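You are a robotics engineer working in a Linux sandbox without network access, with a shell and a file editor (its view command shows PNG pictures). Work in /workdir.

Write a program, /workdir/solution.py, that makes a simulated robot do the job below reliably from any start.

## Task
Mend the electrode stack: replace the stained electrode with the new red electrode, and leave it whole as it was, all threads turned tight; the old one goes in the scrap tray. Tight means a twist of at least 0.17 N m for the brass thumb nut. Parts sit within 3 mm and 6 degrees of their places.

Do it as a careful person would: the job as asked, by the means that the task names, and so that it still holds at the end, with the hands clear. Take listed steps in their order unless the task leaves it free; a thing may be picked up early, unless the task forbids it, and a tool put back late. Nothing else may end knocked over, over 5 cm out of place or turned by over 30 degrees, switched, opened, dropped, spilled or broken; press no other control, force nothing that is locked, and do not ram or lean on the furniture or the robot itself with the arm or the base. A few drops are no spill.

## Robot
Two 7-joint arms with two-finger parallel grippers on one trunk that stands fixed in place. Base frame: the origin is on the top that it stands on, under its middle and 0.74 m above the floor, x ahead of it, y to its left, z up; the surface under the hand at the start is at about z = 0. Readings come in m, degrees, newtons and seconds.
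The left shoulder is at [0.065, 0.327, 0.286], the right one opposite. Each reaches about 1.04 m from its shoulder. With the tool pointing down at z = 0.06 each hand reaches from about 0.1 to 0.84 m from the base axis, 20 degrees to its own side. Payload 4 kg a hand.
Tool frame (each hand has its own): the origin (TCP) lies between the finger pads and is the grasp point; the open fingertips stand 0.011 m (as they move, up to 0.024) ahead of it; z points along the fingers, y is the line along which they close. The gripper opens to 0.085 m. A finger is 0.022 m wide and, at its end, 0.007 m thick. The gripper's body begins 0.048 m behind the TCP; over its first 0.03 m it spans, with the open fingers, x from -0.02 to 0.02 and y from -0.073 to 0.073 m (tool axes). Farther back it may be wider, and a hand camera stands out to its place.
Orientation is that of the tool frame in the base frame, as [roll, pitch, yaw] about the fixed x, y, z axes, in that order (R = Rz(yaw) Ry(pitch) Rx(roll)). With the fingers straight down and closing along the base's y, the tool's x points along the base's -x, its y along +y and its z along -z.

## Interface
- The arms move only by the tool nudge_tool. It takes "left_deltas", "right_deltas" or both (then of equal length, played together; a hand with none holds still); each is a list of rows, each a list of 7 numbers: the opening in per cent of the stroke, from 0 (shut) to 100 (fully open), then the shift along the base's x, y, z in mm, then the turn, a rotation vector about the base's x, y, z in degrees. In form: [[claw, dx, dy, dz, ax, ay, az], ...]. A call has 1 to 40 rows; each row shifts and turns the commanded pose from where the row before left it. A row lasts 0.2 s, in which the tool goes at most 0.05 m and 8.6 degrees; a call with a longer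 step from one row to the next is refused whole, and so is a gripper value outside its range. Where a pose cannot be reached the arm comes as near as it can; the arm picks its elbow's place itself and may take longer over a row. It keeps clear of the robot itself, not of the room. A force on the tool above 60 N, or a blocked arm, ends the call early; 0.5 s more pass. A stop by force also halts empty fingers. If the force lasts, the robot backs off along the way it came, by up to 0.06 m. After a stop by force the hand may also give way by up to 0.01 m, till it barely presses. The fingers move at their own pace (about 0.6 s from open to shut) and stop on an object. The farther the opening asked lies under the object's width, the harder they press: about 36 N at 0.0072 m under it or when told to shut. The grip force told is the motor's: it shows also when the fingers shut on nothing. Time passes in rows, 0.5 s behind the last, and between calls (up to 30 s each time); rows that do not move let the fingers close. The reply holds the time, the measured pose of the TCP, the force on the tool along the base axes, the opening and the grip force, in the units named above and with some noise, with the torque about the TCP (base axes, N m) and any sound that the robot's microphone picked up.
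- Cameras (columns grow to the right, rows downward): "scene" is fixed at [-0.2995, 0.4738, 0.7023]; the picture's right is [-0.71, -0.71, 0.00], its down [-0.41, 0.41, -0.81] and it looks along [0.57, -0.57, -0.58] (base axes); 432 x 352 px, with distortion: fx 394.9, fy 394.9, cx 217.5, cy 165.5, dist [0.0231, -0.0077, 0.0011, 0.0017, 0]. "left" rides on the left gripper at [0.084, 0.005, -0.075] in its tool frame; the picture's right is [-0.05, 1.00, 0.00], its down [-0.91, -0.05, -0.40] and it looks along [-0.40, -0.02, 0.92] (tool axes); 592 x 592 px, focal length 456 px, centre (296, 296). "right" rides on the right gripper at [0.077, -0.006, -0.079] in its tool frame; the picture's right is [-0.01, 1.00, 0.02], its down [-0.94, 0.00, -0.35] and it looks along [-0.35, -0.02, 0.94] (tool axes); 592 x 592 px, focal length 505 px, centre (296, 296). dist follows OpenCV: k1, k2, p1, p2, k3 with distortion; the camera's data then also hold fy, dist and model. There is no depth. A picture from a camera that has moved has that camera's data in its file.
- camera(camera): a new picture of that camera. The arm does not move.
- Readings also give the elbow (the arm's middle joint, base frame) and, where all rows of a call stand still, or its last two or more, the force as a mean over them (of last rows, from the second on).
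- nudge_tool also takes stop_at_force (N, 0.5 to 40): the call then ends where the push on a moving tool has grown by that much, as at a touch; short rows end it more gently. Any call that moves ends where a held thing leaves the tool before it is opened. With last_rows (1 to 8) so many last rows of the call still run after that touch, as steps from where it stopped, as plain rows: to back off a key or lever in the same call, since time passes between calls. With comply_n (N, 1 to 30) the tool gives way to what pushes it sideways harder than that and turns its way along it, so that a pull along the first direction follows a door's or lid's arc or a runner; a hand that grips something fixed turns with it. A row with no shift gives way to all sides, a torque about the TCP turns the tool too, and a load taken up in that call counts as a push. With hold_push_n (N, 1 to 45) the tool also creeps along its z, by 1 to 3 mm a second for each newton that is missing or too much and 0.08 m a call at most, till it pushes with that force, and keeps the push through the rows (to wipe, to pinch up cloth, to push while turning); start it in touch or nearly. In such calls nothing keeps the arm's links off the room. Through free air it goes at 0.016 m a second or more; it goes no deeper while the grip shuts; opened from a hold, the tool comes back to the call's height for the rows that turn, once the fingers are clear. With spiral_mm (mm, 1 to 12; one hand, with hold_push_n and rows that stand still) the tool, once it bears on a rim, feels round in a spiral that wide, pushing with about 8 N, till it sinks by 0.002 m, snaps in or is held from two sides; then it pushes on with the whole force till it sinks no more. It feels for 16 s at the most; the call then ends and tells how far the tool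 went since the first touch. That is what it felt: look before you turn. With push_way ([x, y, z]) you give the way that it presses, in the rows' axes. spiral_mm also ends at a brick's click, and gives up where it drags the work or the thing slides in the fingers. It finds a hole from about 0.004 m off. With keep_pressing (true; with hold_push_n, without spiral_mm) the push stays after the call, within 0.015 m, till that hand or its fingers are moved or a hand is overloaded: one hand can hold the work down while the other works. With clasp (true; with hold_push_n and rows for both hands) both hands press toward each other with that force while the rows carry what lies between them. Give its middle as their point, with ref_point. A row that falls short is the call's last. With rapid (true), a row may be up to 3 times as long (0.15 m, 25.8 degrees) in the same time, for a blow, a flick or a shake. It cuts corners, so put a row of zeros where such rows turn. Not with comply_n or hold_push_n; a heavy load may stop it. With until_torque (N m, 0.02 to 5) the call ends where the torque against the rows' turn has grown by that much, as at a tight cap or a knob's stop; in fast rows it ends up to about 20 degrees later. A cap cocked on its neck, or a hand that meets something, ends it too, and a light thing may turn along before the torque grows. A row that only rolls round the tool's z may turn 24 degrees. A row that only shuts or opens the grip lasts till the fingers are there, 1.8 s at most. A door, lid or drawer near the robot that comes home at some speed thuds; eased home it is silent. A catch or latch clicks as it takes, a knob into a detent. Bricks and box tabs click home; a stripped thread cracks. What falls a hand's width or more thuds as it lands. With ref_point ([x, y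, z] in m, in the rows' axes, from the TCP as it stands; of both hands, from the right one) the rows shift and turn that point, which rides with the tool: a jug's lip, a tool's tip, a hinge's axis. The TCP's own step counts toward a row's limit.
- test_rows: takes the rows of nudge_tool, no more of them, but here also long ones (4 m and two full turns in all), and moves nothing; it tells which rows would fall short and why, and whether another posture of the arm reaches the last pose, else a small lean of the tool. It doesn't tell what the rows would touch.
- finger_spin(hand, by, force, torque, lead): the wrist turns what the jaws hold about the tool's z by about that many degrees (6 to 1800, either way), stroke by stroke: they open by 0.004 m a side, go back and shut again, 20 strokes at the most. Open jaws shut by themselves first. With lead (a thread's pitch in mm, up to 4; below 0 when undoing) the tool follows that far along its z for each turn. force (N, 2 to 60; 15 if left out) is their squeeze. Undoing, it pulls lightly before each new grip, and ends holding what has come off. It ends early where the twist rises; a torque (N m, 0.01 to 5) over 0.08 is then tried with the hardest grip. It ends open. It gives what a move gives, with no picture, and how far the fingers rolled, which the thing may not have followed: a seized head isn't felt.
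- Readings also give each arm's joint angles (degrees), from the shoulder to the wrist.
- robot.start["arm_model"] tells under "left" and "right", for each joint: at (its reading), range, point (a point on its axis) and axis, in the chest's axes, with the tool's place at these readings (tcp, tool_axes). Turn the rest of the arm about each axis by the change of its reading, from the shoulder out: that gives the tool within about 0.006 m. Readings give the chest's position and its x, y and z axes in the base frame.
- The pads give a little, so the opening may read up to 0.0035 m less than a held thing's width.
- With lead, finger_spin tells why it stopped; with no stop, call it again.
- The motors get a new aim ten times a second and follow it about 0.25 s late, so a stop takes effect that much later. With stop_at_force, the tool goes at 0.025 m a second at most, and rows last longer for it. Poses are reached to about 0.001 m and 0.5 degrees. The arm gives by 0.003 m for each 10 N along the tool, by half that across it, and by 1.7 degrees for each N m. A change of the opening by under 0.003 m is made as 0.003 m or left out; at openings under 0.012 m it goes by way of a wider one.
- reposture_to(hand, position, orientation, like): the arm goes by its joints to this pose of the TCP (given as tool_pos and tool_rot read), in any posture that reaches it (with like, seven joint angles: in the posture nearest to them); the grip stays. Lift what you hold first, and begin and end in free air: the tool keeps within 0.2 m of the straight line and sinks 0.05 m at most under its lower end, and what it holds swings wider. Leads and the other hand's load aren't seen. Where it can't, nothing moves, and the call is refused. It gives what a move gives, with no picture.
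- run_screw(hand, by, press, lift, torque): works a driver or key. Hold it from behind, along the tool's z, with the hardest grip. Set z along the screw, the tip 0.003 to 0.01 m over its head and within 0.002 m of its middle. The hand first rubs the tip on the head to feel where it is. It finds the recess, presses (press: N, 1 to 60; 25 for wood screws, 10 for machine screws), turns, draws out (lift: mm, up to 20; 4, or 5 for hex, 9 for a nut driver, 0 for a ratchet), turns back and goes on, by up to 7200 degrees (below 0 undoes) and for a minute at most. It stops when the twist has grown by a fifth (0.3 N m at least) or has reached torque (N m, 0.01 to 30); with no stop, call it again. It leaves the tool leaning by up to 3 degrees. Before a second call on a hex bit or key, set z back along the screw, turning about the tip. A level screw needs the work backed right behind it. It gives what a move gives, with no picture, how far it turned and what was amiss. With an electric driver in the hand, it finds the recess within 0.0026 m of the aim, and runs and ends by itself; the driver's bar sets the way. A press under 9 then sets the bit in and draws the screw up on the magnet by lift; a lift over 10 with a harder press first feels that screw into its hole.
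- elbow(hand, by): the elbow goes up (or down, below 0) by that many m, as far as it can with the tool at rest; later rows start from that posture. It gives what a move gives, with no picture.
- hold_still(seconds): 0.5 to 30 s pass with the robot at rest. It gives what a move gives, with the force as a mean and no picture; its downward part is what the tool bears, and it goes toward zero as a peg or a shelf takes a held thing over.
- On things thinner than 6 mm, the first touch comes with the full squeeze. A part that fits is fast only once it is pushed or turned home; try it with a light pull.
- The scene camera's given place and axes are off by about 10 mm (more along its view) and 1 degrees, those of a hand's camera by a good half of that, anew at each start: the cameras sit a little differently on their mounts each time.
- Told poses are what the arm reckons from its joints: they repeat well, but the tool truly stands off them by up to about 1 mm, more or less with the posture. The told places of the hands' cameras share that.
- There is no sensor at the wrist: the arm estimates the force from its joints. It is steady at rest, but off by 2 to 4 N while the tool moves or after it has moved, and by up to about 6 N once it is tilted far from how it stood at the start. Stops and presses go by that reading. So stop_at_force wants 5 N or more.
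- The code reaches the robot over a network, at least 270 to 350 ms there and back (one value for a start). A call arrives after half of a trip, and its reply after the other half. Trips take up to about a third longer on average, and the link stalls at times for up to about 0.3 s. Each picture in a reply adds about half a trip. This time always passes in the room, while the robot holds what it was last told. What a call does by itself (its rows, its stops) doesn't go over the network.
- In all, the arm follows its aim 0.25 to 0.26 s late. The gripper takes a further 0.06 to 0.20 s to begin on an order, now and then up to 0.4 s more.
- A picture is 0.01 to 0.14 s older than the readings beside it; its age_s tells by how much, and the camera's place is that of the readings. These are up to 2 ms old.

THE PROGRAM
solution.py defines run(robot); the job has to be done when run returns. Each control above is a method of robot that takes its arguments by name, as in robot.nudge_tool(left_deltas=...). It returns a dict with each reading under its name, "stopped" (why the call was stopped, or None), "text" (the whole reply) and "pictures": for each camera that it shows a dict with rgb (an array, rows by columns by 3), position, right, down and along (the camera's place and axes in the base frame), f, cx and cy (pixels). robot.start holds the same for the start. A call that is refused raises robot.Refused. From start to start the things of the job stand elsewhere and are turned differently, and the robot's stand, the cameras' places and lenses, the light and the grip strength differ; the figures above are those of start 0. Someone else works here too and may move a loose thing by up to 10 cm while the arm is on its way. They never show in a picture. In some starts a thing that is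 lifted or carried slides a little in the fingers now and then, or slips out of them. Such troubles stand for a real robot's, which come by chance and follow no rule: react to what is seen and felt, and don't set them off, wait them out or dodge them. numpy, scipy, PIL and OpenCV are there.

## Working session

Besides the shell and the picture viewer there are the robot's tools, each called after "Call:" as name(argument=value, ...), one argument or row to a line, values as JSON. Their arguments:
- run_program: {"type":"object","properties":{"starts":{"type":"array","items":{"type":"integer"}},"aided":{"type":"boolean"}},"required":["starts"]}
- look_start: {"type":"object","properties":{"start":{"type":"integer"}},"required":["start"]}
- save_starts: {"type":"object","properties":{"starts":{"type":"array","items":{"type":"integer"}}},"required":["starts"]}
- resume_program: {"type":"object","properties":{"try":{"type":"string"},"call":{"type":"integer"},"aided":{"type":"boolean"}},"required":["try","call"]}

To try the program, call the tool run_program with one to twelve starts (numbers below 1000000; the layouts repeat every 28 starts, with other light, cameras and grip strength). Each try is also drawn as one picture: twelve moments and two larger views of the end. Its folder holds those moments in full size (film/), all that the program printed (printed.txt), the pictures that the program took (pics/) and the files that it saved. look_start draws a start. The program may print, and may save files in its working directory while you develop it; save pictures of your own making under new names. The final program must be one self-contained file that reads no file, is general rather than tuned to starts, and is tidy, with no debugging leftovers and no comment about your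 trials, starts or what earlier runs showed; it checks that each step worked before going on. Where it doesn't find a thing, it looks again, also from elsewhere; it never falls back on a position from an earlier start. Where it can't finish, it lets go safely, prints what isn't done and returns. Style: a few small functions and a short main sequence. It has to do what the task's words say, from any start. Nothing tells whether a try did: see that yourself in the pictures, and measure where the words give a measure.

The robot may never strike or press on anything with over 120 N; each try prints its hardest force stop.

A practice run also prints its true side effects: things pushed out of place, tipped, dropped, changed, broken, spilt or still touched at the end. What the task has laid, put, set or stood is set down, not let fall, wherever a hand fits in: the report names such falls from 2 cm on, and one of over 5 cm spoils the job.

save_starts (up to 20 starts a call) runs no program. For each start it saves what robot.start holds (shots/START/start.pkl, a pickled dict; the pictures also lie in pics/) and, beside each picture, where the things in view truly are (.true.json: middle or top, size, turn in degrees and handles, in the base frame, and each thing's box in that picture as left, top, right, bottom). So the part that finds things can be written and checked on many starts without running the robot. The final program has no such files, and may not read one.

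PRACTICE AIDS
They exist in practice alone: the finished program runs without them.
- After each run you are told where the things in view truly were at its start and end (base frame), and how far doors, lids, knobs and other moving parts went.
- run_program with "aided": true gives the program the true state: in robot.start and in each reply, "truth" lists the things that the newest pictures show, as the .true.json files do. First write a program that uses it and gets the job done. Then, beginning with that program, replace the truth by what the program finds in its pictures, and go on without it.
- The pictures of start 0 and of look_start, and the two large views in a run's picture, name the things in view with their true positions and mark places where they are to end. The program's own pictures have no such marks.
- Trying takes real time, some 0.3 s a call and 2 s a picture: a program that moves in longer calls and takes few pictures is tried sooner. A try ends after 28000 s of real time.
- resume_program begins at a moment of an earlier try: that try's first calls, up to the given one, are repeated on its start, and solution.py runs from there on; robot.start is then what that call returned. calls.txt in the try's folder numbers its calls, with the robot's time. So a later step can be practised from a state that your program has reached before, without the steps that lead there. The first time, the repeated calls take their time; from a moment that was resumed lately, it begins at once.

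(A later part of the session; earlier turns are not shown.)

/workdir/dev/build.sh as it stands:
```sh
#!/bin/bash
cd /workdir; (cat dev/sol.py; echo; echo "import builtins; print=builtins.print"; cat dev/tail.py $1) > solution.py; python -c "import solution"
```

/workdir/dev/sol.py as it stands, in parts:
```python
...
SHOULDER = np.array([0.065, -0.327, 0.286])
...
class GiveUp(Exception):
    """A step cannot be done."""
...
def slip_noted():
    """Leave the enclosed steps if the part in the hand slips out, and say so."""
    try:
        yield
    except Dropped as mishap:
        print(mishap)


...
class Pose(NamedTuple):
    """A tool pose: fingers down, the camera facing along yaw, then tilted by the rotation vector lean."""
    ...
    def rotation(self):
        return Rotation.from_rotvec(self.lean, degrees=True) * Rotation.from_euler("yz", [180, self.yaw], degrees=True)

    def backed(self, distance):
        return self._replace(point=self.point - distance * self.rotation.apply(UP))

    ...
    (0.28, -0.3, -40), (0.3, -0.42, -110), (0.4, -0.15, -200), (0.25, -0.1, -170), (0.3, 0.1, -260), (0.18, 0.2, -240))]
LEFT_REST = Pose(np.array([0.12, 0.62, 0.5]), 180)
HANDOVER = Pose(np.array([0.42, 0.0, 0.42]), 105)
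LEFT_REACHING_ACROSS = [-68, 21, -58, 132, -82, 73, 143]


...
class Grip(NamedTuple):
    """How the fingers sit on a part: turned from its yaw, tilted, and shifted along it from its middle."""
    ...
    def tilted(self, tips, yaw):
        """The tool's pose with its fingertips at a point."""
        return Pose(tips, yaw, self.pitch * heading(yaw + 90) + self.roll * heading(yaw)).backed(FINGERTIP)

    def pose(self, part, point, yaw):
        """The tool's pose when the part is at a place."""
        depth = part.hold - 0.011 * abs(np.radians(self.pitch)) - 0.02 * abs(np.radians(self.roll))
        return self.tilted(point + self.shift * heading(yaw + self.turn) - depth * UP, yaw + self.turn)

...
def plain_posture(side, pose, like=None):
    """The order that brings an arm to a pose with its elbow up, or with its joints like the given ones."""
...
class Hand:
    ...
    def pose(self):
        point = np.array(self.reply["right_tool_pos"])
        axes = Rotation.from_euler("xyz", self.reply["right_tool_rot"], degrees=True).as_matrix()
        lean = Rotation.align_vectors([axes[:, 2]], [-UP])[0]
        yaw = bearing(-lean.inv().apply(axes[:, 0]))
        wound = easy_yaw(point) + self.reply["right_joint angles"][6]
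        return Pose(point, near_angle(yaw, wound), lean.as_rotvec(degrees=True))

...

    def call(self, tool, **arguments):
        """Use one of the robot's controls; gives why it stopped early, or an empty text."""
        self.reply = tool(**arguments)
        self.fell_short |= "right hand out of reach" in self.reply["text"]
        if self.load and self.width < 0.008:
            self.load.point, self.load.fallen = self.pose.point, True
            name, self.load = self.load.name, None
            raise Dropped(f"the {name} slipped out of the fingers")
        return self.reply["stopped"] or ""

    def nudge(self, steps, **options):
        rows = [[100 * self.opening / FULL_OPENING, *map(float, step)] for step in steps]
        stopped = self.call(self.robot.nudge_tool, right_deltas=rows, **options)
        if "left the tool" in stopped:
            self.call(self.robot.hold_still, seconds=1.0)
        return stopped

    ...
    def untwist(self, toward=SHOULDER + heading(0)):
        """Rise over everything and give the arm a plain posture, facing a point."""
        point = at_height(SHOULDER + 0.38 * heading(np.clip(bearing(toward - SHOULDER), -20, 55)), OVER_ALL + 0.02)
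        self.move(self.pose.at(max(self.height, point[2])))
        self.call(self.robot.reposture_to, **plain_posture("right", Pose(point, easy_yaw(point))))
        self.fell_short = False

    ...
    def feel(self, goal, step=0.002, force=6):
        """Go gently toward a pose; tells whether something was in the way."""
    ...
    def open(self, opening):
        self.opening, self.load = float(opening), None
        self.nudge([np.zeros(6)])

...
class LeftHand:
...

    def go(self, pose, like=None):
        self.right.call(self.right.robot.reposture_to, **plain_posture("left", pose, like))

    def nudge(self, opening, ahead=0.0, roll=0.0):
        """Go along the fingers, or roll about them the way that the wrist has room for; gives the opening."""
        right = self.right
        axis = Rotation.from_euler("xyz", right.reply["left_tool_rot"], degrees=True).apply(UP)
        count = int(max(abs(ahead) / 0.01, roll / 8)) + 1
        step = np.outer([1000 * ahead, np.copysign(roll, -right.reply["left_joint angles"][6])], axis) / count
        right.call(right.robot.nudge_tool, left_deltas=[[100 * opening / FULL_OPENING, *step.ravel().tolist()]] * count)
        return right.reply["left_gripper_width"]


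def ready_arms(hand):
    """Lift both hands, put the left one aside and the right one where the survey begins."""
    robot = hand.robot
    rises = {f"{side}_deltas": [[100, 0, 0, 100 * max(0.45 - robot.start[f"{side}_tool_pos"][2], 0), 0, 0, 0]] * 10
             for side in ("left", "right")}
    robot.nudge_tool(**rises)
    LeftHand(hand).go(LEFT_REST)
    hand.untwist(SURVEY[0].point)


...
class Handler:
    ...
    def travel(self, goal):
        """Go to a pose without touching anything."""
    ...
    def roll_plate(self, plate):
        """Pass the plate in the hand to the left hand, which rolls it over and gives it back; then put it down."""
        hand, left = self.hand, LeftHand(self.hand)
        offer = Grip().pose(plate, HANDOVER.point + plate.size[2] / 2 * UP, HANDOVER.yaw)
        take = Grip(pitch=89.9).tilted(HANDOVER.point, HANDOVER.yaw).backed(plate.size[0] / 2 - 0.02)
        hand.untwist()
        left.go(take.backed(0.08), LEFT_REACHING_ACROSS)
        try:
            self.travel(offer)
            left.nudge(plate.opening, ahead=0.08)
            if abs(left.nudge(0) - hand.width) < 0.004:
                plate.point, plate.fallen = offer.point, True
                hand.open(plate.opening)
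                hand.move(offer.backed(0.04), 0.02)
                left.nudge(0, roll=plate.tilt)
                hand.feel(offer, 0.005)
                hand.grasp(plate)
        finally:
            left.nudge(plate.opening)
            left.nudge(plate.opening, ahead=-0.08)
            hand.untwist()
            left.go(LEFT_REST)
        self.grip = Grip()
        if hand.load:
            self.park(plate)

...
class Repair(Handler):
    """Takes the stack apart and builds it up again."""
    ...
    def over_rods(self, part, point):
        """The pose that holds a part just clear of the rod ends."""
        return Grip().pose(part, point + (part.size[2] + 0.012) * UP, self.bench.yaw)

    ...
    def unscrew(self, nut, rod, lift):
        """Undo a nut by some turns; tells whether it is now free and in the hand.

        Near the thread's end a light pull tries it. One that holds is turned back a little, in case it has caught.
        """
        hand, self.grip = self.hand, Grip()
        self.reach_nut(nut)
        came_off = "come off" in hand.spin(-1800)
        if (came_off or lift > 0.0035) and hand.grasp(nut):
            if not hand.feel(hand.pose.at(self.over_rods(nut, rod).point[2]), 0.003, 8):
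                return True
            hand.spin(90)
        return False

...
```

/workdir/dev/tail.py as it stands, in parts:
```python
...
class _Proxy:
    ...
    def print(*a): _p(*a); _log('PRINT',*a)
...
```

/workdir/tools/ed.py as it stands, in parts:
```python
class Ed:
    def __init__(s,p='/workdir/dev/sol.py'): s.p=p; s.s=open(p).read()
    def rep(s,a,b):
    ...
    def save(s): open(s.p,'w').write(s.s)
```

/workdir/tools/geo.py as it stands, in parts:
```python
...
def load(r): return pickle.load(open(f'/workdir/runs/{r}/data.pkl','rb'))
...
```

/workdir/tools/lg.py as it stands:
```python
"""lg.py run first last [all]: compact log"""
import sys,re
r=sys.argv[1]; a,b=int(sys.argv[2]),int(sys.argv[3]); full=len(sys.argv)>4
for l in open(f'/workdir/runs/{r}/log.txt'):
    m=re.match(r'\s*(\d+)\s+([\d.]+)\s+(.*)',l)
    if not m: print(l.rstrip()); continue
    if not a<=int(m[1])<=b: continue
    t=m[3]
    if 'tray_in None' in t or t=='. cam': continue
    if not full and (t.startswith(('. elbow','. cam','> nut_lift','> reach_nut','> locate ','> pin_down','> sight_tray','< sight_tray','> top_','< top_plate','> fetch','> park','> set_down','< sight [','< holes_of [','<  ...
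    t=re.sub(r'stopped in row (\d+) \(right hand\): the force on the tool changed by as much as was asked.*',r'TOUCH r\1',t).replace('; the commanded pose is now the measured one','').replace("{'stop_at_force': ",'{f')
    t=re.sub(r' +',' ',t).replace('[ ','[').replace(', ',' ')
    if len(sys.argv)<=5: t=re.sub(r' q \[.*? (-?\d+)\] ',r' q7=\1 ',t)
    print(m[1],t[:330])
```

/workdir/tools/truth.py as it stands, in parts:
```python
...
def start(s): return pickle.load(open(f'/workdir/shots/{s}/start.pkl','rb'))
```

```bash
cd /workdir && ls tools; cat > tools/fk.py <<'E'
import pickle,numpy as np
from scipy.spatial.transform import Rotation as R
from scipy.optimize import least_squares
S=pickle.load(open('/workdir/shots/70/start.pkl','rb')); CH=np.array(S['chest position'])
def fk(side,q):
    m=S['arm_model'][side]; J=m['joints']; T=np.eye(3); t=np.zeros(3); pts=[]
    for j,a in zip(J,q):
        p,ax=np.array(j['point']),np.array(j['axis']); pts.append(T@p+t+CH)
        r=R.from_rotvec(ax*np.radians(a-j['at'])).as_matrix(); t=t+T@(p-r@p); T=T@r
    return T@np.array(m['tcp'])+t+CH, T@np.array(m['tool_axes']).T, np.array(pts)
def ik(side,pose,like):
    like=np.array(like,float)
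    def f(q):
        p,A,_=fk(side,q); return np.r_[(p-pose.point)*1000,R.from_matrix(A@pose.rotation.as_matrix().T).as_rotvec(degrees=True)*3,(q-like)*0.02]
    return least_squares(f,like).x
E
python - <<'E'
import sys; sys.path[:0]=['/workdir/tools','/workdir/dev']
from fk import *
import sol
from sol import *
np.set_printoptions(precision=3,suppress=True,linewidth=200)
print([j['range'] for j in S['arm_model']['left']['joints']])
print(fk('left',[-67,0,11,71,0,109,78])[:2]); print(fk('left',[-65,25,-57,134,-82,70,148]))
n=np.array([.837,.548,0]); D=.572
hp=np.array([[x,y,z] for x,y,z in [(0,.05,.023),(0,-.05,.023),(0,.075,-.04),(0,-.075,-.04),(.102,.028,-.072),(.102,-.028,-.072),(.102,.028,-.125),(.102,-.028,-.125)]]+[[.056*np.cos(a),.056*np.sin(a),z] for a in np.arange(0,6.28,.5) for z in(-.09,-.2,-.31,-.36)])
def clr(q):
    p,A,_=fk('left',q); P=p+hp@A.T; d=np.hypot(np.maximum(D-P@n,0),np.maximum(P[:,2]-.43,0)); return d.min(),P[:,2].min()
def path(a,b): 
    c=np.array([clr(a+(b-a)*s) for s in np.linspace(0,1,30)]); return c.min(0)
for rest,H in [((.12,.62,.5),(.42,0,.42)),((.12,.62,.56),(.36,-.08,.52)),((.12,.62,.5),(.36,-.08,.52)),((.12,.62,.58),(.36,-.1,.53)),((.12,.62,.58),(.34,-.1,.54))]:
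    H=np.array(H); q0=ik('left',Pose(np.array(rest),180),[-67,0,11,71,0,109,78])
    take=Grip(pitch=89.9).tilted(H,105).backed(.047-.02)
    q1=ik('left',take.backed(.08),LEFT_REACHING_ACROSS); q2=ik('left',take,q1); q3=q1.copy(); q3[6]-=180
    print(rest,H,q0.round(),q1.round(),q2.round(),path(q0,q1),path(q3,q0),fk('left',q1)[2][3],'right span',np.linalg.norm(H+[0,0,.018+.04+.31]-SHOULDER))
E
```

```text
cp.py
ed.py
ev.py
fin.py
geo.py
lg.py
mont.py
nuts.py
offline.py
old.py
pics.py
pr.sh
red.py
sum.py
truth.pyTraceback (most recent call last):
  File "<stdin>", line 6, in <module>
KeyError: 'joints'
```

```bash
cd /workdir && python - <<'E'
import pickle
S=pickle.load(open('/workdir/shots/70/start.pkl','rb')); print(S['arm_model']['left'])
E
```

```text
{'at': [-0.1, 19.5, -38.52, 81.21, 12.06, 83.48, 141.85], 'range': [[-175.0, 175.0], [-126.0, 126.0], [-175.0, 175.0], [2.0, 145.0], [-175.0, 175.0], [-117.0, 117.0], [-175.0, 175.0]], 'point': [[0.06, 0.33, -0.1283], [0.06, 0.3354, 0.0], [0.1302, 0.3419, 0.1983], [0.1967, 0.337, 0.398], [0.3558, 0.204, 0.3755], [0.4384, 0.1388, 0.3634], [0.4382, 0.1387, 0.196]], 'axis': [[0.0, 0.0, -1.0], [-0.0018, 1.0, 0.0], [0.3339, 0.0006, 0.9426], [0.5856, 0.7835, -0.2079], [0.781, -0.614, -0.1141], [0.618, 0.7861, -0.0004], [-0.0006, 0.0, -1.0]], 'slides': [False, False, False, False, False, False, False], 'tcp': [0.4381, 0.1387, 0.0539], 'tool_axes': [[-1.0, 0.0004, 0.0006], [0.0004, 1.0, 0.0], [-0.0006, 0.0, -1.0]]}
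```

```bash
cd /workdir && cat > tools/fk.py <<'E'
import pickle,numpy as np
from scipy.spatial.transform import Rotation as R
from scipy.optimize import least_squares
S=pickle.load(open('/workdir/shots/70/start.pkl','rb')); CH=np.array(S['chest position'])
def fk(side,q):
    m=S['arm_model'][side]; T=np.eye(3); t=np.zeros(3); pts=[]
    for p,ax,at,a in zip(np.array(m['point']),np.array(m['axis']),m['at'],q):
        pts.append(T@p+t+CH)
        r=R.from_rotvec(ax*np.radians(a-at)).as_matrix(); t=t+T@(p-r@p); T=T@r
    return T@np.array(m['tcp'])+t+CH, T@np.array(m['tool_axes']).T, np.array(pts)
def ik(side,pose,like):
    like=np.array(like,float)
    def f(q):
        p,A,_=fk(side,q); return np.r_[(p-pose.point)*1000,R.from_matrix(A@pose.rotation.as_matrix().T).as_rotvec(degrees=True)*3,(q-like)*0.02]
    return least_squares(f,like).x
E
cat > /tmp/h.py <<'E'
import sys; sys.path[:0]=['/workdir/tools','/workdir/dev']
from fk import *
import sol
from sol import *
np.set_printoptions(precision=3,suppress=True,linewidth=200)
print(fk('left',[-67,0,11,71,0,109,78])[0]); print(fk('left',[-65,25,-57,134,-82,70,148])[:2])
n=np.array([.837,.548,0]); D=.572
hp=np.array([[x,y,z] for x,y,z in [(0,.05,.023),(0,-.05,.023),(0,.075,-.04),(0,-.075,-.04),(.102,.028,-.072),(.102,-.028,-.072),(.102,.028,-.125),(.102,-.028,-.125)]]+[[.056*np.cos(a),.056*np.sin(a),z] for a in np.arange(0,6.28,.5) for z in(-.09,-.2,-.31,-.36)])
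def clr(q):
    p,A,_=fk('left',q); P=p+hp@A.T; d=np.hypot(np.maximum(D-P@n,0),np.maximum(P[:,2]-.43,0)); return d.min(),P[:,2].min()
def path(a,b): 
    c=np.array([clr(a+(b-a)*s) for s in np.linspace(0,1,30)]); return c.min(0)
for rest,H in [((.12,.62,.5),(.42,0,.42)),((.12,.62,.56),(.36,-.08,.52)),((.12,.62,.5),(.36,-.08,.52)),((.12,.62,.58),(.36,-.1,.53)),((.12,.62,.5),(.36,-.1,.5))]:
    H=np.array(H); q0=ik('left',Pose(np.array(rest),180),[-67,0,11,71,0,109,78])
    take=Grip(pitch=89.9).tilted(H,105).backed(.047-.02)
    q1=ik('left',take.backed(.08),LEFT_REACHING_ACROSS); q2=ik('left',take,q1); q3=q1.copy(); q3[6]-=180
    print(rest,H,q0.round(),q1.round(),q2.round(),path(q0,q1),path(q3,q0),fk('left',q1)[2][3],'right span',np.linalg.norm(H+[0,0,.018+.04+.31]-SHOULDER))
    print('  start',path(np.array([3,20,-39,60,13,104,143.]),q0))
E
python /tmp/h.py
```

```text
[0.124 0.623 0.499]
(array([0.385, 0.122, 0.42 ]), array([[-0.006, -0.968,  0.252],
       [-0.008, -0.252, -0.968],
       [ 1.   , -0.008, -0.007]]))
(0.12, 0.62, 0.5) [0.42 0.   0.42] [-67.  -0.  11.  71.   0. 109.  79.] [-65.  25. -57. 134. -82.  70. 148.] [-49.  26. -58. 133. -98.  61. 155.] [0.    0.352] [0.    0.312] [0.125 0.491 0.669] right span 0.696389258963692
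  start [0.005 0.426]
(0.12, 0.62, 0.56) [ 0.36 -0.08  0.52] [-68.   4.  12.  55.  -1. 121.  80.] [-60. -13. -43. 134. -96.  97. 124.] [ -60.  -12.  -63.  130. -109.   81.  124.] [0.058 0.465] [0.067 0.418] [0.003 0.247 0.694] right span 0.7144494383789521
  start [0.018 0.426]
(0.12, 0.62, 0.5) [ 0.36 -0.08  0.52] [-67.  -0.  11.  71.   0. 109.  79.] [-60. -13. -43. 134. -96.  97. 124.] [ -60.  -12.  -63.  130. -109.   81.  124.] [0.032 0.434] [0.051 0.414] [0.003 0.247 0.694] right span 0.7144494383789521
  start [0.005 0.426]
(0.12, 0.62, 0.58) [ 0.36 -0.1   0.53] [-69.   5.  12.  49.  -1. 126.  80.] [ -56.  -15.  -43.  132. -100.   94.  120.] [ -60.  -14.  -65.  128. -111.   79.  121.] [0.079 0.475] [0.076 0.428] [-0.011  0.239  0.69 ] right span 0.7163085927168542
  start [0.023 0.426]
(0.12, 0.62, 0.5) [ 0.36 -0.1   0.5 ] [-67.  -0.  11.  71.   0. 109.  79.] [ -59.  -11.  -50.  136. -100.   91.  129.] [ -48.   -2.  -66.  132. -114.   66.  136.] [0.023 0.43 ] [0.043 0.398] [0.01  0.261 0.698] right span 0.6908530958170486
  start [0.005 0.426]
```

```bash
cd /workdir && python - <<'E'
src=open('/tmp/h.py').read().split('for rest,H in')[0]; exec(src)
for rest,H in [((.12,.62,.52),(.42,0,.42)),((.12,.62,.52),(.38,-.08,.46)),((.12,.62,.52),(.36,-.12,.46)),((.12,.62,.52),(.34,-.14,.46)),((.12,.58,.52),(.36,-.12,.46))]:
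    H=np.array(H); q0=ik('left',Pose(np.array(rest),180),[-67,0,11,71,0,109,78])
    take=Grip(pitch=89.9).tilted(H,105).backed(.047-.02)
    q1=ik('left',take.backed(.08),LEFT_REACHING_ACROSS); q2=ik('left',take,q1); q3=q1.copy(); q3[6]-=180
    print(rest,H,q0.round(),q1.round(),q2.round(),path(q0,q1),path(q3,q0),fk('left',q1)[2][3])
    for W in ((.28,.15,.5),(.25,.15,.52)):
        P=Pose(np.array(W),105); qw=ik('left',P,plain_posture('left',P)['like']); print('   via',W,qw.round(),path(q0,qw),path(qw,q1),path(q3,qw))
    P=Pose(np.array([.4374,.1386,.5]),0); qs=ik('left',P,[3,20,-39,60,13,104,143]); print('  start',qs.round(),path(qs,q0))
E
```

```text
[0.124 0.623 0.499]
(array([0.385, 0.122, 0.42 ]), array([[-0.006, -0.968,  0.252],
       [-0.008, -0.252, -0.968],
       [ 1.   , -0.008, -0.007]]))
(0.12, 0.62, 0.52) [0.42 0.   0.42] [-67.   1.  11.  66.  -0. 113.  79.] [-65.  25. -57. 134. -82.  70. 148.] [-49.  26. -58. 133. -98.  61. 155.] [0.    0.365] [0.    0.315] [0.125 0.491 0.669]
   via (0.28, 0.15, 0.5) [ 39.  -2.   0.  73.   0. 109.  36.] [0.058 0.477] [0.    0.345] [0.    0.314]
   via (0.25, 0.15, 0.52) [ 43.  -4.   0.  71.   0. 113.  32.] [0.069 0.497] [0.    0.355] [0.    0.316]
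  start [  7.  22. -38.  47.  15. 115. 143.] [0.048 0.477]
(0.12, 0.62, 0.52) [ 0.38 -0.08  0.46] [-67.   1.  11.  66.  -0. 113.  79.] [-66.   7. -65. 139. -97.  77. 143.] [ -41.   14.  -65.  135. -115.   58.  152.] [0.    0.405] [0.001 0.358] [0.069 0.373 0.704]
   via (0.28, 0.15, 0.5) [ 39.  -2.   0.  73.   0. 109.  36.] [0.058 0.477] [0.083 0.386] [0.082 0.358]
   via (0.25, 0.15, 0.52) [ 43.  -4.   0.  71.   0. 113.  32.] [0.069 0.497] [0.084 0.397] [0.084 0.358]
  start [  7.  22. -38.  47.  15. 115. 143.] [0.048 0.477]
(0.12, 0.62, 0.52) [ 0.36 -0.12  0.46] [-67.   1.  11.  66.  -0. 113.  79.] [ -61.    1.  -67.  141. -106.   76.  144.] [ -31.   13.  -65.  135. -127.   55.  158.] [0.    0.405] [0.019 0.358] [0.053 0.336 0.707]
   via (0.28, 0.15, 0.5) [ 39.  -2.   0.  73.   0. 109.  36.] [0.058 0.477] [0.12  0.398] [0.119 0.358]
   via (0.25, 0.15, 0.52) [ 43.  -4.   0.  71.   0. 113.  32.] [0.069 0.497] [0.122 0.405] [0.122 0.358]
  start [  7.  22. -38.  47.  15. 115. 143.] [0.048 0.477]
(0.12, 0.62, 0.52) [ 0.34 -0.14  0.46] [-67.   1.  11.  66.  -0. 113.  79.] [ -58.   -6.  -65.  143. -111.   80.  142.] [ -24.   11.  -64.  136. -134.   54.  161.] [0.01  0.405] [0.027 0.358] [0.027 0.295 0.704]
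   via (0.28, 0.15, 0.5) [ 39.  -2.   0.  73.   0. 109.  36.] [0.058 0.477] [0.148 0.405] [0.147 0.358]
   via (0.25, 0.15, 0.52) [ 43.  -4.   0.  71.   0. 113.  32.] [0.069 0.497] [0.149 0.405] [0.149 0.358]
  start [  7.  22. -38.  47.  15. 115. 143.] [0.048 0.477]
(0.12, 0.58, 0.52) [ 0.36 -0.12  0.46] [-66.  -5.   9.  71.   1. 113.  76.] [ -61.    1.  -67.  141. -106.   76.  144.] [ -31.   13.  -65.  135. -127.   55.  158.] [0.025 0.405] [0.03  0.358] [0.053 0.336 0.707]
   via (0.28, 0.15, 0.5) [ 39.  -2.   0.  73.   0. 109.  36.] [0.065 0.477] [0.12  0.398] [0.119 0.358]
   via (0.25, 0.15, 0.52) [ 43.  -4.   0.  71.   0. 113.  32.] [0.077 0.497] [0.122 0.405] [0.122 0.358]
  start [  7.  22. -38.  47.  15. 115. 143.] [0.052 0.477]
```

```bash
cd /workdir && cat tools/ed.py && python - <<'E'
p='/workdir/dev/sol.py'; s=open(p).read()
def rep(a,b):
    global s
    assert s.count(a)==1,(s.count(a),a); s=s.replace(a,b)
rep('''LEFT_REST = Pose(np.array([0.12, 0.62, 0.5]), 180)
HANDOVER = Pose(np.array([0.42, 0.0, 0.42]), 105)
LEFT_REACHING_ACROSS = [-68, 21, -58, 132, -82, 73, 143]
''','''LEFT_REST = Pose(np.array([0.12, 0.62, 0.52]), 180)
LEFT_MIDWAY = Pose(np.array([0.25, 0.15, 0.52]), 105)
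HANDOVER = Pose(np.array([0.39, -0.07, 0.45]), 105)
LEFT_REACHING_ACROSS = [-66, 11, -63, 138, -95, 75, 144]
''')
rep('''    def go(self, pose, like=None):
        self.right.call(self.right.robot.reposture_to, **plain_posture("left", pose, like))
''','''    def call(self, tool, **arguments):
        """Use one of the robot's controls; tells whether it ran to its end, which it doesn't if a part slips out."""
        self.right.reply = tool(**arguments)
        stopped = self.right.reply["stopped"]
        if stopped and "left the tool" not in stopped:
            raise GiveUp("the left hand met something on its way")
        return not stopped

    def go(self, pose, like=None):
        for _ in range(2):
            if self.call(self.right.robot.reposture_to, **plain_posture("left", pose, like)):
                break
''')
rep('''        right.call(right.robot.nudge_tool, left_deltas''','''        self.call(right.robot.nudge_tool, left_deltas''')
rep('''        hand.untwist()
        left.go(take.backed(0.08), LEFT_REACHING_ACROSS)
        try:
            self.travel(offer)
''','''        hand.untwist()
        left.go(LEFT_MIDWAY)
        left.go(take.backed(0.08), LEFT_REACHING_ACROSS)
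        with slip_noted():
            self.travel(offer)
''')
rep('''        finally:
            left.nudge(plate.opening)
            left.nudge(plate.opening, ahead=-0.08)
            hand.untwist()
            left.go(LEFT_REST)
''','''        left.nudge(plate.opening)
        left.nudge(plate.opening, ahead=-0.08)
        with slip_noted():
            hand.untwist()
        left.go(LEFT_MIDWAY)
        left.go(LEFT_REST)
''')
rep("100 * max(0.45 - robot.start","100 * max(0.5 - robot.start")
rep('''            if not hand.feel(hand.pose.at(self.over_rods(nut, rod).point[2]), 0.003, 8):
                return True
''','''            clear = self.over_rods(nut, rod).point[2]
            hand.feel(hand.pose.at(clear), 0.003, 8)
            if hand.height > clear - 0.004:
                return True
''')
open(p,'w').write(s)
E
ls exp; cat exp/common.py; for f in exp/roll*.py; do echo "## $f"; cat $f; done
```

```text
class Ed:
    def __init__(s,p='/workdir/dev/sol.py'): s.p=p; s.s=open(p).read()
    def rep(s,a,b):
        assert s.s.count(a)==1,(a,s.s.count(a)); s.s=s.s.replace(a,b)
    def between(s,a,b,new):
        i=s.s.index(a); j=s.s.index(b,i); s.s=s.s[:i]+new+s.s[j:]
    def save(s): open(s.p,'w').write(s.s)
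base.py
collect.py
common.py
drag1.py
drop1.py
drop2.py
drop3.py
jam1.py
roll1.py
slide.py
slip1.py
stress.py
tip1.py
twist.py
twist2.py
twist3.py
twist4.py

def skip_to(hand,n):
    while _state['n']<n:
        if hand.robot._old[0]['pictures']: hand.picture()
        else: hand.reply=hand.robot.hold_still()
def let_fall(repair,part,point=None,yaw=None,lean=np.zeros(3)):
    hand=repair.hand
    if point is not None: repair.travel(Pose(np.array(point),hand.pose.yaw if yaw is None else yaw,np.array(lean,float)))
    hand.open(0.05); part.point,part.fallen=hand.pose.point,True
## exp/roll1.py
REPLAY=('032_start53',109)
def mend(repair,views,to_do):
    red=repair.take_stock(views)
    nuts=[repair.remove_nut(rod) for rod in repair.bench.rods]
    hand=repair.hand
    repair.pick(red); red.tilt=180
    repair.roll_plate(red)
    repair.locate(red); print(_state['n'],_s(red))
    repair.fetch(red); print(_state['n'],_s(red))
    red.tilt=90
    repair.roll_plate(red)
    repair.locate(red); print(_state['n'],_s(red))
    repair.fetch(red); print(_state['n'],_s(red))
    repair.park(red)
```

```bash
cd /workdir && grep -nE "^ *22[0-7]\b" runs/045_start70/calls.txt | cut -c1-150; grep -E "^22[01] " runs/045_start70/log.txt | cut -c1-120; cat > exp/roll2.py <<'E'
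REPLAY=('045_start70',221)
_inst=Repair.install
def install(self,plate):
    _inst(self,plate); raise GiveUp('end of test')
Repair.install=install
E
dev/build.sh exp/roll2.py
```

```text
220:220 675.6 s nudge_tool
221:221 678.6 s nudge_tool
222:222 680.6 s nudge_tool
223:223 682.1 s nudge_tool
224:224 684.8 s nudge_tool
225:225 693.1 s reposture_to
226:226 695.9 s reposture_to
227:227 696.9 s nudge_tool
220  680.6    . nudge 1  [ 0.2839 -0.1668  0.0355] [179.8, 0.0, 178.6] F [-0.8, 0.3, 1.2] w 0.0307 q [ 33  30  -3 138   
221  682.1    . nudge 3  [ 0.2827 -0.1681  0.0807] [-179.7, -0.2, 178.6] F [0.3, 0.0, 0.3] w 0.0307 q [ 33  21  -4 135  
221  682.1   < pick True
221  682.1   > roll_plate <red electrode [ 0.2832 -0.1673  0.0247] -1.4 fallen TILT180>
221  682.1    > untwist
```

Call:
resume_program(
  try="runs/045_start70",
  call=223,
  aided=true,
)

```text
start 70: the program ran to its end; ended at 813 s after 36 calls; force stops 0; side effects: none; picture: runs/047_start70/film.png
truly, at the start (base frame, m): white electrode middle [0.171, 0.033, 0.019], turned -56.0 degrees; green electrode middle [0.171, 0.033, 0.036], turned -56.0 degrees; red electrode middle [0.108, -0.012, 0.004], turned 123.0 degrees; yellow electrode middle [0.171, 0.033, 0.067], turned -56.0 degrees; purple electrode middle [0.171, 0.033, 0.082], turned -56.0 degrees; blue electrode middle [0.171, 0.033, 0.098], turned -56.0 degrees; clamp bar middle [0.171, 0.033, 0.111], turned -56.0 degrees; brass thumb nut middle [0.15, 0.064, 0.125], turned -130.0 degrees; brass thumb nut middle [0.191, 0.003, 0.125], turned -41.0 degrees; stained electrode middle [0.171, 0.033, 0.051], turned -56.0 degrees; scrap tray inside top [0.181, -0.157, 0.001], turned -60.0 degrees; leaflet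 middle [0.353, 0.148, 0.129], turned -43.0 degrees; spares case middle [0.567, -0.219, 0.024], turned -44.0 degrees
truly, at the end (base frame, m): white electrode middle [0.171, 0.034, 0.019], turned -56.0 degrees; green electrode middle [0.171, 0.034, 0.036], turned -56.0 degrees; red electrode middle [0.079, 0.182, 0.004], turned 154.0 degrees; yellow electrode middle [0.325, -0.446, 0.004], turned -56.0 degrees; purple electrode middle [0.357, -0.364, 0.004], turned -56.0 degrees; blue electrode middle [0.373, -0.092, 0.004], turned -56.0 degrees; clamp bar middle [0.276, -0.106, 0.003], turned -56.0 degrees; brass thumb nut middle [0.084, 0.116, 0.004], turned -139.0 degrees; brass thumb nut middle [0.293, -0.028, 0.004], turned 139.0 degrees; stained electrode middle [0.18, -0.157, 0.008], turned -60.0 degrees; scrap tray inside top [0.179, -0.156, 0.001], turned -61.0 degrees; leaflet middle [0.353, 0.148, 0.129], turned -43.0 degrees
the yellow electrode slipped out of the fingers
the red electrode slipped out of the fingers
Stopped: there is no room to put down the red electrode. Not done: stack rebuilt with the red electrode; both nuts tight.
calls 257 sim 813.0 cpu 20
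```

```bash
cd /workdir && python tools/lg.py 047_start70 221 260 all | cut -c1-260
```

```text
221 . nudge 3 [0.2827 -0.1681 0.0807] [-179.7 -0.2 178.6] F [0.3 0.0 0.3] w 0.0307 q7=138 e0.68
221 < pick True
221 > roll_plate <red electrode [0.2832 -0.1673 0.0247] -1.4 fallen TILT180>
221 > untwist
222 . nudge 9 [0.2822 -0.1685 0.3903] [-179.7 -0.1 178.6] F [-1.0 -0.3 0.7] w 0.0307 q7=144 e0.71
223 . repos 0 [0.4446 -0.3265 0.3901] [-179.8 0.1 0.2] F [-1.6 0.8 1.3] w 0.0307 q7=0 e0.70
224 . repos 0 [0.4446 -0.3267 0.3898] [-179.8 0.1 0.3] F [-1.6 0.1 0.6] w 0.0307 q7=0 e0.70 LEFT [0.2497 0.15 0.5198] [-179.8 0.0 -74.9] [1.6 -0.1 -3.8] 0.0853 [44 -4 1 71 0 113 31] [0.044 0.3531 0.7058]
225 . repos 0 [0.4446 -0.3267 0.3898] [-179.8 0.1 0.3] F [-1.6 0.1 0.6] w 0.0307 q7=0 e0.70 LEFT [0.3564 0.0551 0.45] [-152.9 -89.8 -101.9] [-0.9 -2.3 -1.3] 0.0853 [-60 11 -59 138 -96 74 146] [0.088 0.396 0.6999]
226 . nudge 1 [0.4449 -0.3267 0.3705] [-179.8 0.1 0.3] F [-1.7 -0.3 0.8] w 0.0307 q7=0 e0.70
227 . nudge 10 [0.39 -0.0701 0.3699] [179.8 0.1 -75.0] F [-0.6 0.9 1.3] w 0.0295 q7=-110 e0.69
228 . nudge 3 [0.3902 -0.0696 0.4684] [179.7 -0.2 -75.5] F [0.3 -1.3 -0.2] w 0.0295 q7=-110 e0.69
229 . nudge 0 [0.3903 -0.0696 0.4683] [179.7 -0.2 -75.5] F [0.3 -1.4 -0.1] w 0.0295 q7=-110 e0.69 LEFT [0.377 -0.0224 0.45] [-171.8 -90.0 -83.2] [0.2 -1.6 -2.1] 0.0453 [-40 17 -62 134 -114 58 154] [0.1438 0.4119 0.69]
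230 . nudge 0 [0.3901 -0.0696 0.4683] [179.7 -0.2 -75.5] F [-0.8 -1.0 -0.2] w 0.0295 q7=-110 e0.69 LEFT [0.3774 -0.0222 0.4501] [16.9 -90.0 88.2] [1.0 -0.8 -1.9] 0.0295 [-40 17 -62 134 -114 58 154] [0.1432 0.411 0.6898]
231 . nudge 1 [0.3902 -0.0696 0.4683] [179.7 -0.2 -75.5] F [-0.3 -0.7 0.8] w 0.0453 q7=-110 e0.69
232 . nudge 2 [0.3897 -0.0706 0.5081] [-179.5 -0.1 -75.0] F [-1.2 -0.5 0.9] w 0.0453 q7=-109 e0.68
233 . nudge 0 [0.3897 -0.0704 0.5083] [-179.5 -0.1 -75.0] F [-1.1 -0.4 1.0] w 0.0453 q7=-109 e0.68 LEFT [0.3773 -0.0223 0.4503] [-149.9 90.0 135.4] [0.0 -1.7 -3.0] 0.0295 [-48 46 -96 134 -142 26 13] [0.2541 0.56 0.581]
234 . nudge 9 {f6} [0.3901 -0.0703 0.4687] [179.9 0.2 -74.9] F [0.1 -0.9 1.8] w 0.0453 q7=-109 e0.69
235 . nudge 1 [0.3903 -0.0703 0.4685] [180.0 0.3 -75.1] F [1.5 -1.9 1.6] w 0.0295 q7=-110 e0.69
236 . nudge 0 [0.3898 -0.0701 0.4683] [180.0 0.2 -75.0] F [-1.2 -1.2 1.8] w 0.0295 q7=-110 e0.69 LEFT [0.3775 -0.0221 0.4504] [162.3 89.8 87.4] [1.0 -2.4 -2.5] 0.0453 [-48 47 -97 134 -141 25 13] [0.2541 0.5611 0.579]
237 . nudge 0 [0.3898 -0.0701 0.4683] [180.0 0.2 -75.0] F [-1.2 -1.2 1.9] w 0.0295 q7=-110 e0.69 LEFT [0.3565 0.0553 0.4502] [165.7 89.8 90.9] [-1.3 -2.3 -1.5] 0.0453 [-63 59 -109 138 -135 11 10] [0.2081 0.6559 0.507]
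237 > untwist
238 . nudge 1 [0.3899 -0.0701 0.4683] [180.0 0.2 -75.0] F [-1.2 -1.2 1.9] w 0.0295 q7=-110 e0.69
239 . repos 0 [0.4452 -0.327 0.3891] [-179.8 -0.1 -0.1] F [-0.9 0.1 2.1] w 0.0295 q7=0 e0.70
240 . repos 0 [0.4453 -0.3268 0.3892] [-179.8 -0.1 0.0] F [-0.9 0.1 2.1] w 0.0295 q7=0 e0.70 LEFT [0.2503 0.1501 0.5204] [180.0 0.0 -75.1] [0.8 -1.8 -2.4] 0.0453 [41 -4 -2 70 0 113 32] [0.0429 0.3509 0.706]
241 . repos 0 [0.4453 -0.3268 0.3892] [-179.8 -0.1 0.0] F [-1.1 0.4 2.1] w 0.0295 q7=0 e0.70 LEFT [0.1199 0.6201 0.5198] [179.9 -0.1 -0.1] [1.7 0.0 -2.2] 0.0453 [-49 0 30 67 0 113 79] [0.058 0.3381 0.7071]
241 > park <red electrode [0.39 -0.07 0.4683] -1.4 fallen TILT180>
241 < free_spot [[0.324 -0.204 0.0117] -145.9885]
241 > set_down <red electrode [0.39 -0.07 0.4683] -1.4 fallen TILT180> [0.324 -0.204 0.0117] -145.9885
242 . nudge 1 [0.4454 -0.3268 0.3704] [-179.8 -0.1 -0.1] F [-0.1 -0.7 1.0] w 0.0295 q7=0 e0.70
243 . nudge 5 [0.3231 -0.2037 0.3693] [179.8 0.3 34.2] F [-2.0 -0.4 1.4] w 0.0295 q7=9 e0.71
244 . nudge 9 [0.3243 -0.2039 0.0627] [-179.9 -0.2 34.0] F [-0.6 0.2 0.8] w 0.0295 q7=-1 e0.66
245 . nudge 27 {f6} [0.3254 -0.2035 0.0369] [-180.0 -0.6 34.0] F [-0.8 -1.1 2.1] w 0.0295 q7=-2 e0.65 TOUCH r16
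246 . nudge 27 {f6} [0.3252 -0.203 0.0369] [179.6 -0.4 34.0] F [0.4 -0.1 3.5] w 0.0295 q7=-2 e0.65 TOUCH r5
247 . nudge 2 [0.3238 -0.2046 0.0619] [-179.7 0.3 34.0] F [-0.8 1.1 1.2] w 0.0295 q7=0 e0.66
247 < set_down False
247 < free_spot [[0.084 0.18 0.0117] -25.9885]
247 > set_down <red electrode [0.39 -0.07 0.4683] -1.4 fallen TILT180> [0.084 0.18 0.0117] -25.9885
248 . nudge 4 [0.3229 -0.2051 0.1825] [-179.6 0.4 34.0] F [0.0 0.1 1.1] w 0.0291 q7=6 e0.70
249 . nudge 16 [0.0842 0.1809 0.1822] [179.6 0.1 154.0] F [0.1 -0.7 2.1] w 0.0291 q7=43 e0.61
250 . nudge 4 [0.0843 0.1796 0.0622] [-179.7 -0.3 153.9] F [-0.3 0.1 1.7] w 0.0291 q7=38 e0.56
251 . nudge 26 {f6} [0.0847 0.1803 0.0366] [179.6 -0.3 153.9] F [0.0 -0.5 2.0] w 0.0291 q7=37 e0.55 TOUCH r16
252 . nudge 27 {f6} [0.0849 0.1805 0.0366] [179.8 -0.3 153.9] F [0.4 -0.9 2.2] w 0.0291 q7=37 e0.55 TOUCH r5
253 . nudge 2 [0.0836 0.1792 0.0629] [-179.8 0.1 153.9] F [0.0 -0.1 2.2] w 0.0291 q7=38 e0.56
253 < set_down False
253 ! free_spot GiveUp('there is no room to put down the red electrode')
253 ! park GiveUp('there is no room to put down the red electrode')
253 ! roll_plate GiveUp('there is no room to put down the red electrode')
253 ! fetch GiveUp('there is no room to put down the red electrode')
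253 ! install GiveUp('there is no room to put down the red electrode')
253 PRINT Stopped: there is no room to put down the red electrode. Not done: stack rebuilt with the red electrode; both nuts tight.
253 > stand_clear
253 > park <red electrode [0.39 -0.07 0.4683] -1.4 fallen TILT180>
253 ! free_spot GiveUp('there is no room to put down the red electrode')
253 ! park GiveUp('there is no room to put down the red electrode')
254 . nudge 17 {f6} [0.083 0.1799 0.0373] [-179.8 0.1 154.1] F [0.5 0.1 3.5] w 0.0291 q7=37 e0.55 TOUCH r9
255 . nudge 40 {f6} [0.0835 0.1795 0.0372] [-179.8 0.0 154.0] F [0.5 0.6 4.0] w 0.0291 q7=37 e0.55 TOUCH r5
256 . nudge 1 [0.0832 0.1795 0.037 ] [-179.8 0.5 154.1] F [-0.2 0.9 2.2] w 0.0409 q7=37 e0.55
257 . nudge 15 [0.0834 0.1788 0.3298] [-179.8 0.5 154.1] F [0.1 1.0 1.2] w 0.0409 q7=50 e0.64
257 PRINT calls 257 sim 813.0 cpu 20
```

View /workdir/runs/047_start70/film.png

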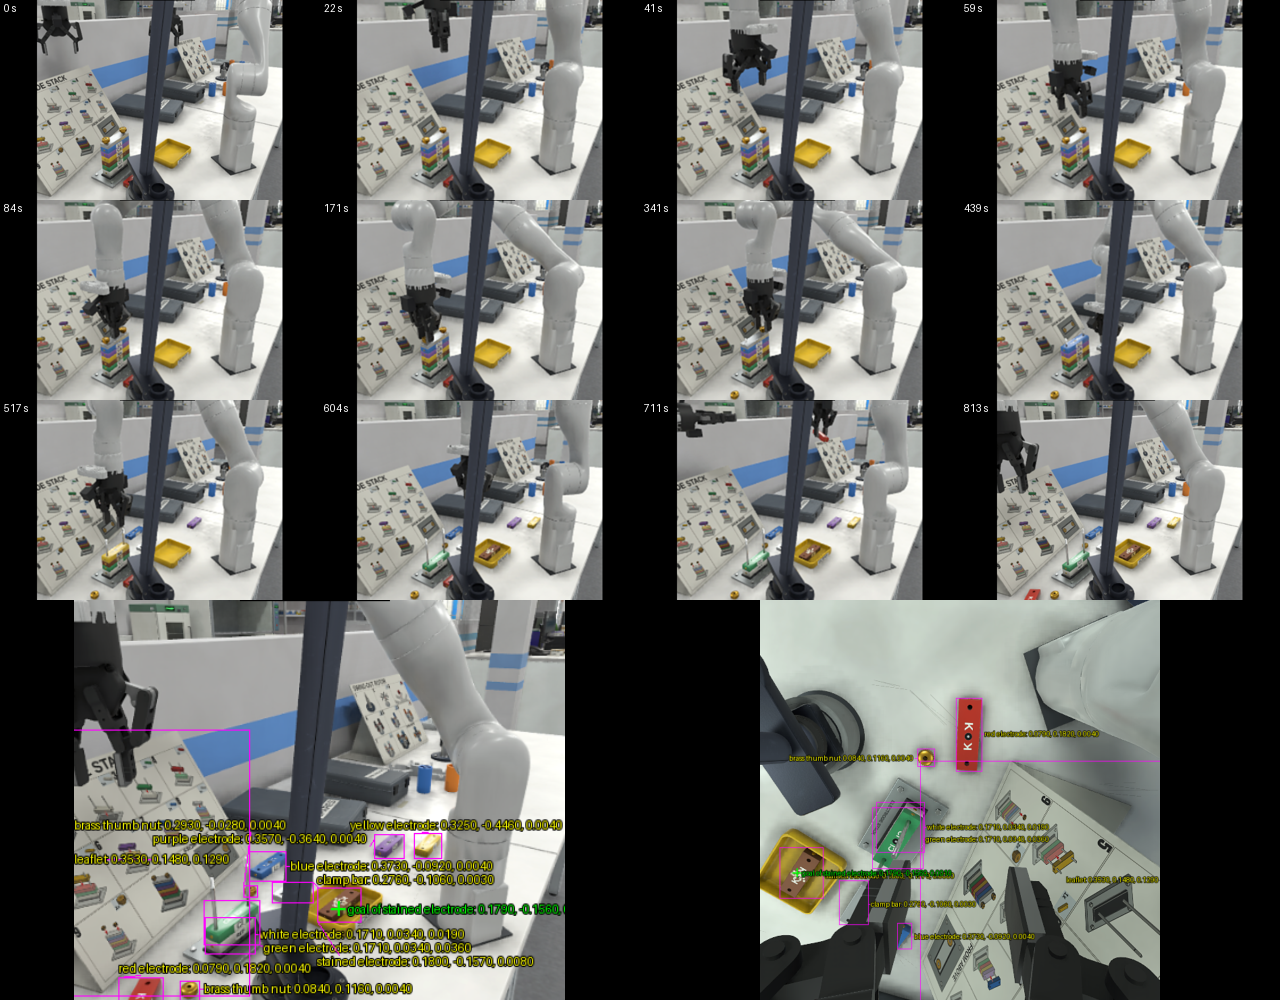

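```bash
cd /workdir && python - <<'E'
import sys; sys.path.insert(0,'tools')
from ed import Ed
e=Ed()
e.rep('''        landed = hand.feel(pose.at(pose.point[2] - 0.012)) and hand.height < pose.point[2] + part.hold + 0.001
''','''        askew = 0.2 * part.size[0] if part.fallen else 0.001
        landed = hand.feel(pose.at(pose.point[2] - 0.012)) and hand.height < pose.point[2] + part.hold + askew
''')
e.rep("itertools.product((0.04, 0.02), (0, 90","itertools.product((0.04, 0.02, 0.0), (0, 90")
e.rep('''        return right.reply["left_gripper_width"]
''','''        if roll:
            self.call(right.robot.elbow, hand="left", by=0.1)
        return right.reply["left_gripper_width"]
''')
e.save()
E
dev/build.sh exp/roll2.py
```

```text
(no output)
```

Call:
resume_program(
  try="runs/045_start70",
  call=223,
  aided=true,
)

```text
start 70: the program ran to its end; ended at 822 s after 54 calls; force stops 0; side effects: none; picture: runs/048_start70/film.png
truly, at the start (base frame, m): white electrode middle [0.171, 0.033, 0.019], turned -56.0 degrees; green electrode middle [0.171, 0.033, 0.036], turned -56.0 degrees; red electrode middle [0.108, -0.012, 0.004], turned 123.0 degrees; yellow electrode middle [0.171, 0.033, 0.067], turned -56.0 degrees; purple electrode middle [0.171, 0.033, 0.082], turned -56.0 degrees; blue electrode middle [0.171, 0.033, 0.098], turned -56.0 degrees; clamp bar middle [0.171, 0.033, 0.111], turned -56.0 degrees; brass thumb nut middle [0.15, 0.064, 0.125], turned -130.0 degrees; brass thumb nut middle [0.191, 0.003, 0.125], turned -41.0 degrees; stained electrode middle [0.171, 0.033, 0.051], turned -56.0 degrees; scrap tray inside top [0.181, -0.157, 0.001], turned -60.0 degrees; leaflet middle [0.353, 0.148, 0.129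], turned -43.0 degrees; spares case middle [0.567, -0.219, 0.024], turned -44.0 degrees
truly, at the end (base frame, m): white electrode middle [0.171, 0.034, 0.019], turned -56.0 degrees; green electrode middle [0.171, 0.034, 0.036], turned -56.0 degrees; red electrode middle [0.171, 0.034, 0.051], turned 124.0 degrees; yellow electrode middle [0.325, -0.446, 0.004], turned -56.0 degrees; purple electrode middle [0.357, -0.364, 0.004], turned -56.0 degrees; blue electrode middle [0.373, -0.092, 0.004], turned -56.0 degrees; clamp bar middle [0.276, -0.106, 0.003], turned -56.0 degrees; brass thumb nut middle [0.084, 0.116, 0.004], turned -139.0 degrees; brass thumb nut middle [0.293, -0.028, 0.004], turned 139.0 degrees; stained electrode middle [0.18, -0.157, 0.008], turned -60.0 degrees; scrap tray inside top [0.179, -0.156, 0.001], turned -61.0 degrees; leaflet middle [0.353, 0.148, 0.129], turned -43.0 degrees; scrap tray middle [0.179, -0.156, 0.009], turned -61.0 degrees
the yellow electrode slipped out of the fingers
the red electrode slipped out of the fingers
Stopped: end of test. Not done: stack rebuilt with the red electrode; both nuts tight.
calls 275 sim 822.3 cpu 6
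```

```bash
cd /workdir && python tools/lg.py 048_start70 232 243 all | grep LEFT | sed -E 's/^([0-9]+ . [a-z]+).*LEFT/\1/' ; awk 'length>120' dev/sol.py; cp dev/sol.py dev/sol_v6.py; dev/build.sh
```

```text
233 . nudge [0.377 -0.0222 0.4504] [-99.5 89.8 -174.6] [-0.1 -2.8 -2.7] 0.0304 [-47 47 -96 134 -141 25 12] [0.256 0.561 0.578]
234 . elbow [0.3769 -0.0222 0.4499] [-165.8 89.9 119.2] [1.2 -2.2 -1.8] 0.0304 [-46 23 -74 134 -116 50 -21] [0.1641 0.4528 0.675]
237 . nudge [0.377 -0.0221 0.4498] [-174.8 89.9 110.2] [1.4 -1.7 -1.7] 0.045 [-46 23 -74 134 -116 50 -21] [0.1637 0.454 0.6751]
238 . nudge [0.3561 0.055 0.4503] [179.2 89.9 104.3] [-0.8 -1.0 -1.4] 0.045 [-72 23 -82 138 -97 58 -32] [0.098 0.4829 0.676]
241 . repos [0.2504 0.1502 0.5201] [179.8 0.0 -75.0] [0.6 -0.7 -3.0] 0.045 [39 -4 -3 70 0 113 32] [0.043 0.3511 0.7061]
242 . repos [0.1201 0.6202 0.5201] [179.8 0.1 0.0] [2.7 -0.7 -3.5] 0.045 [-35 0 44 67 0 113 79] [0.0591 0.338 0.7071]
```

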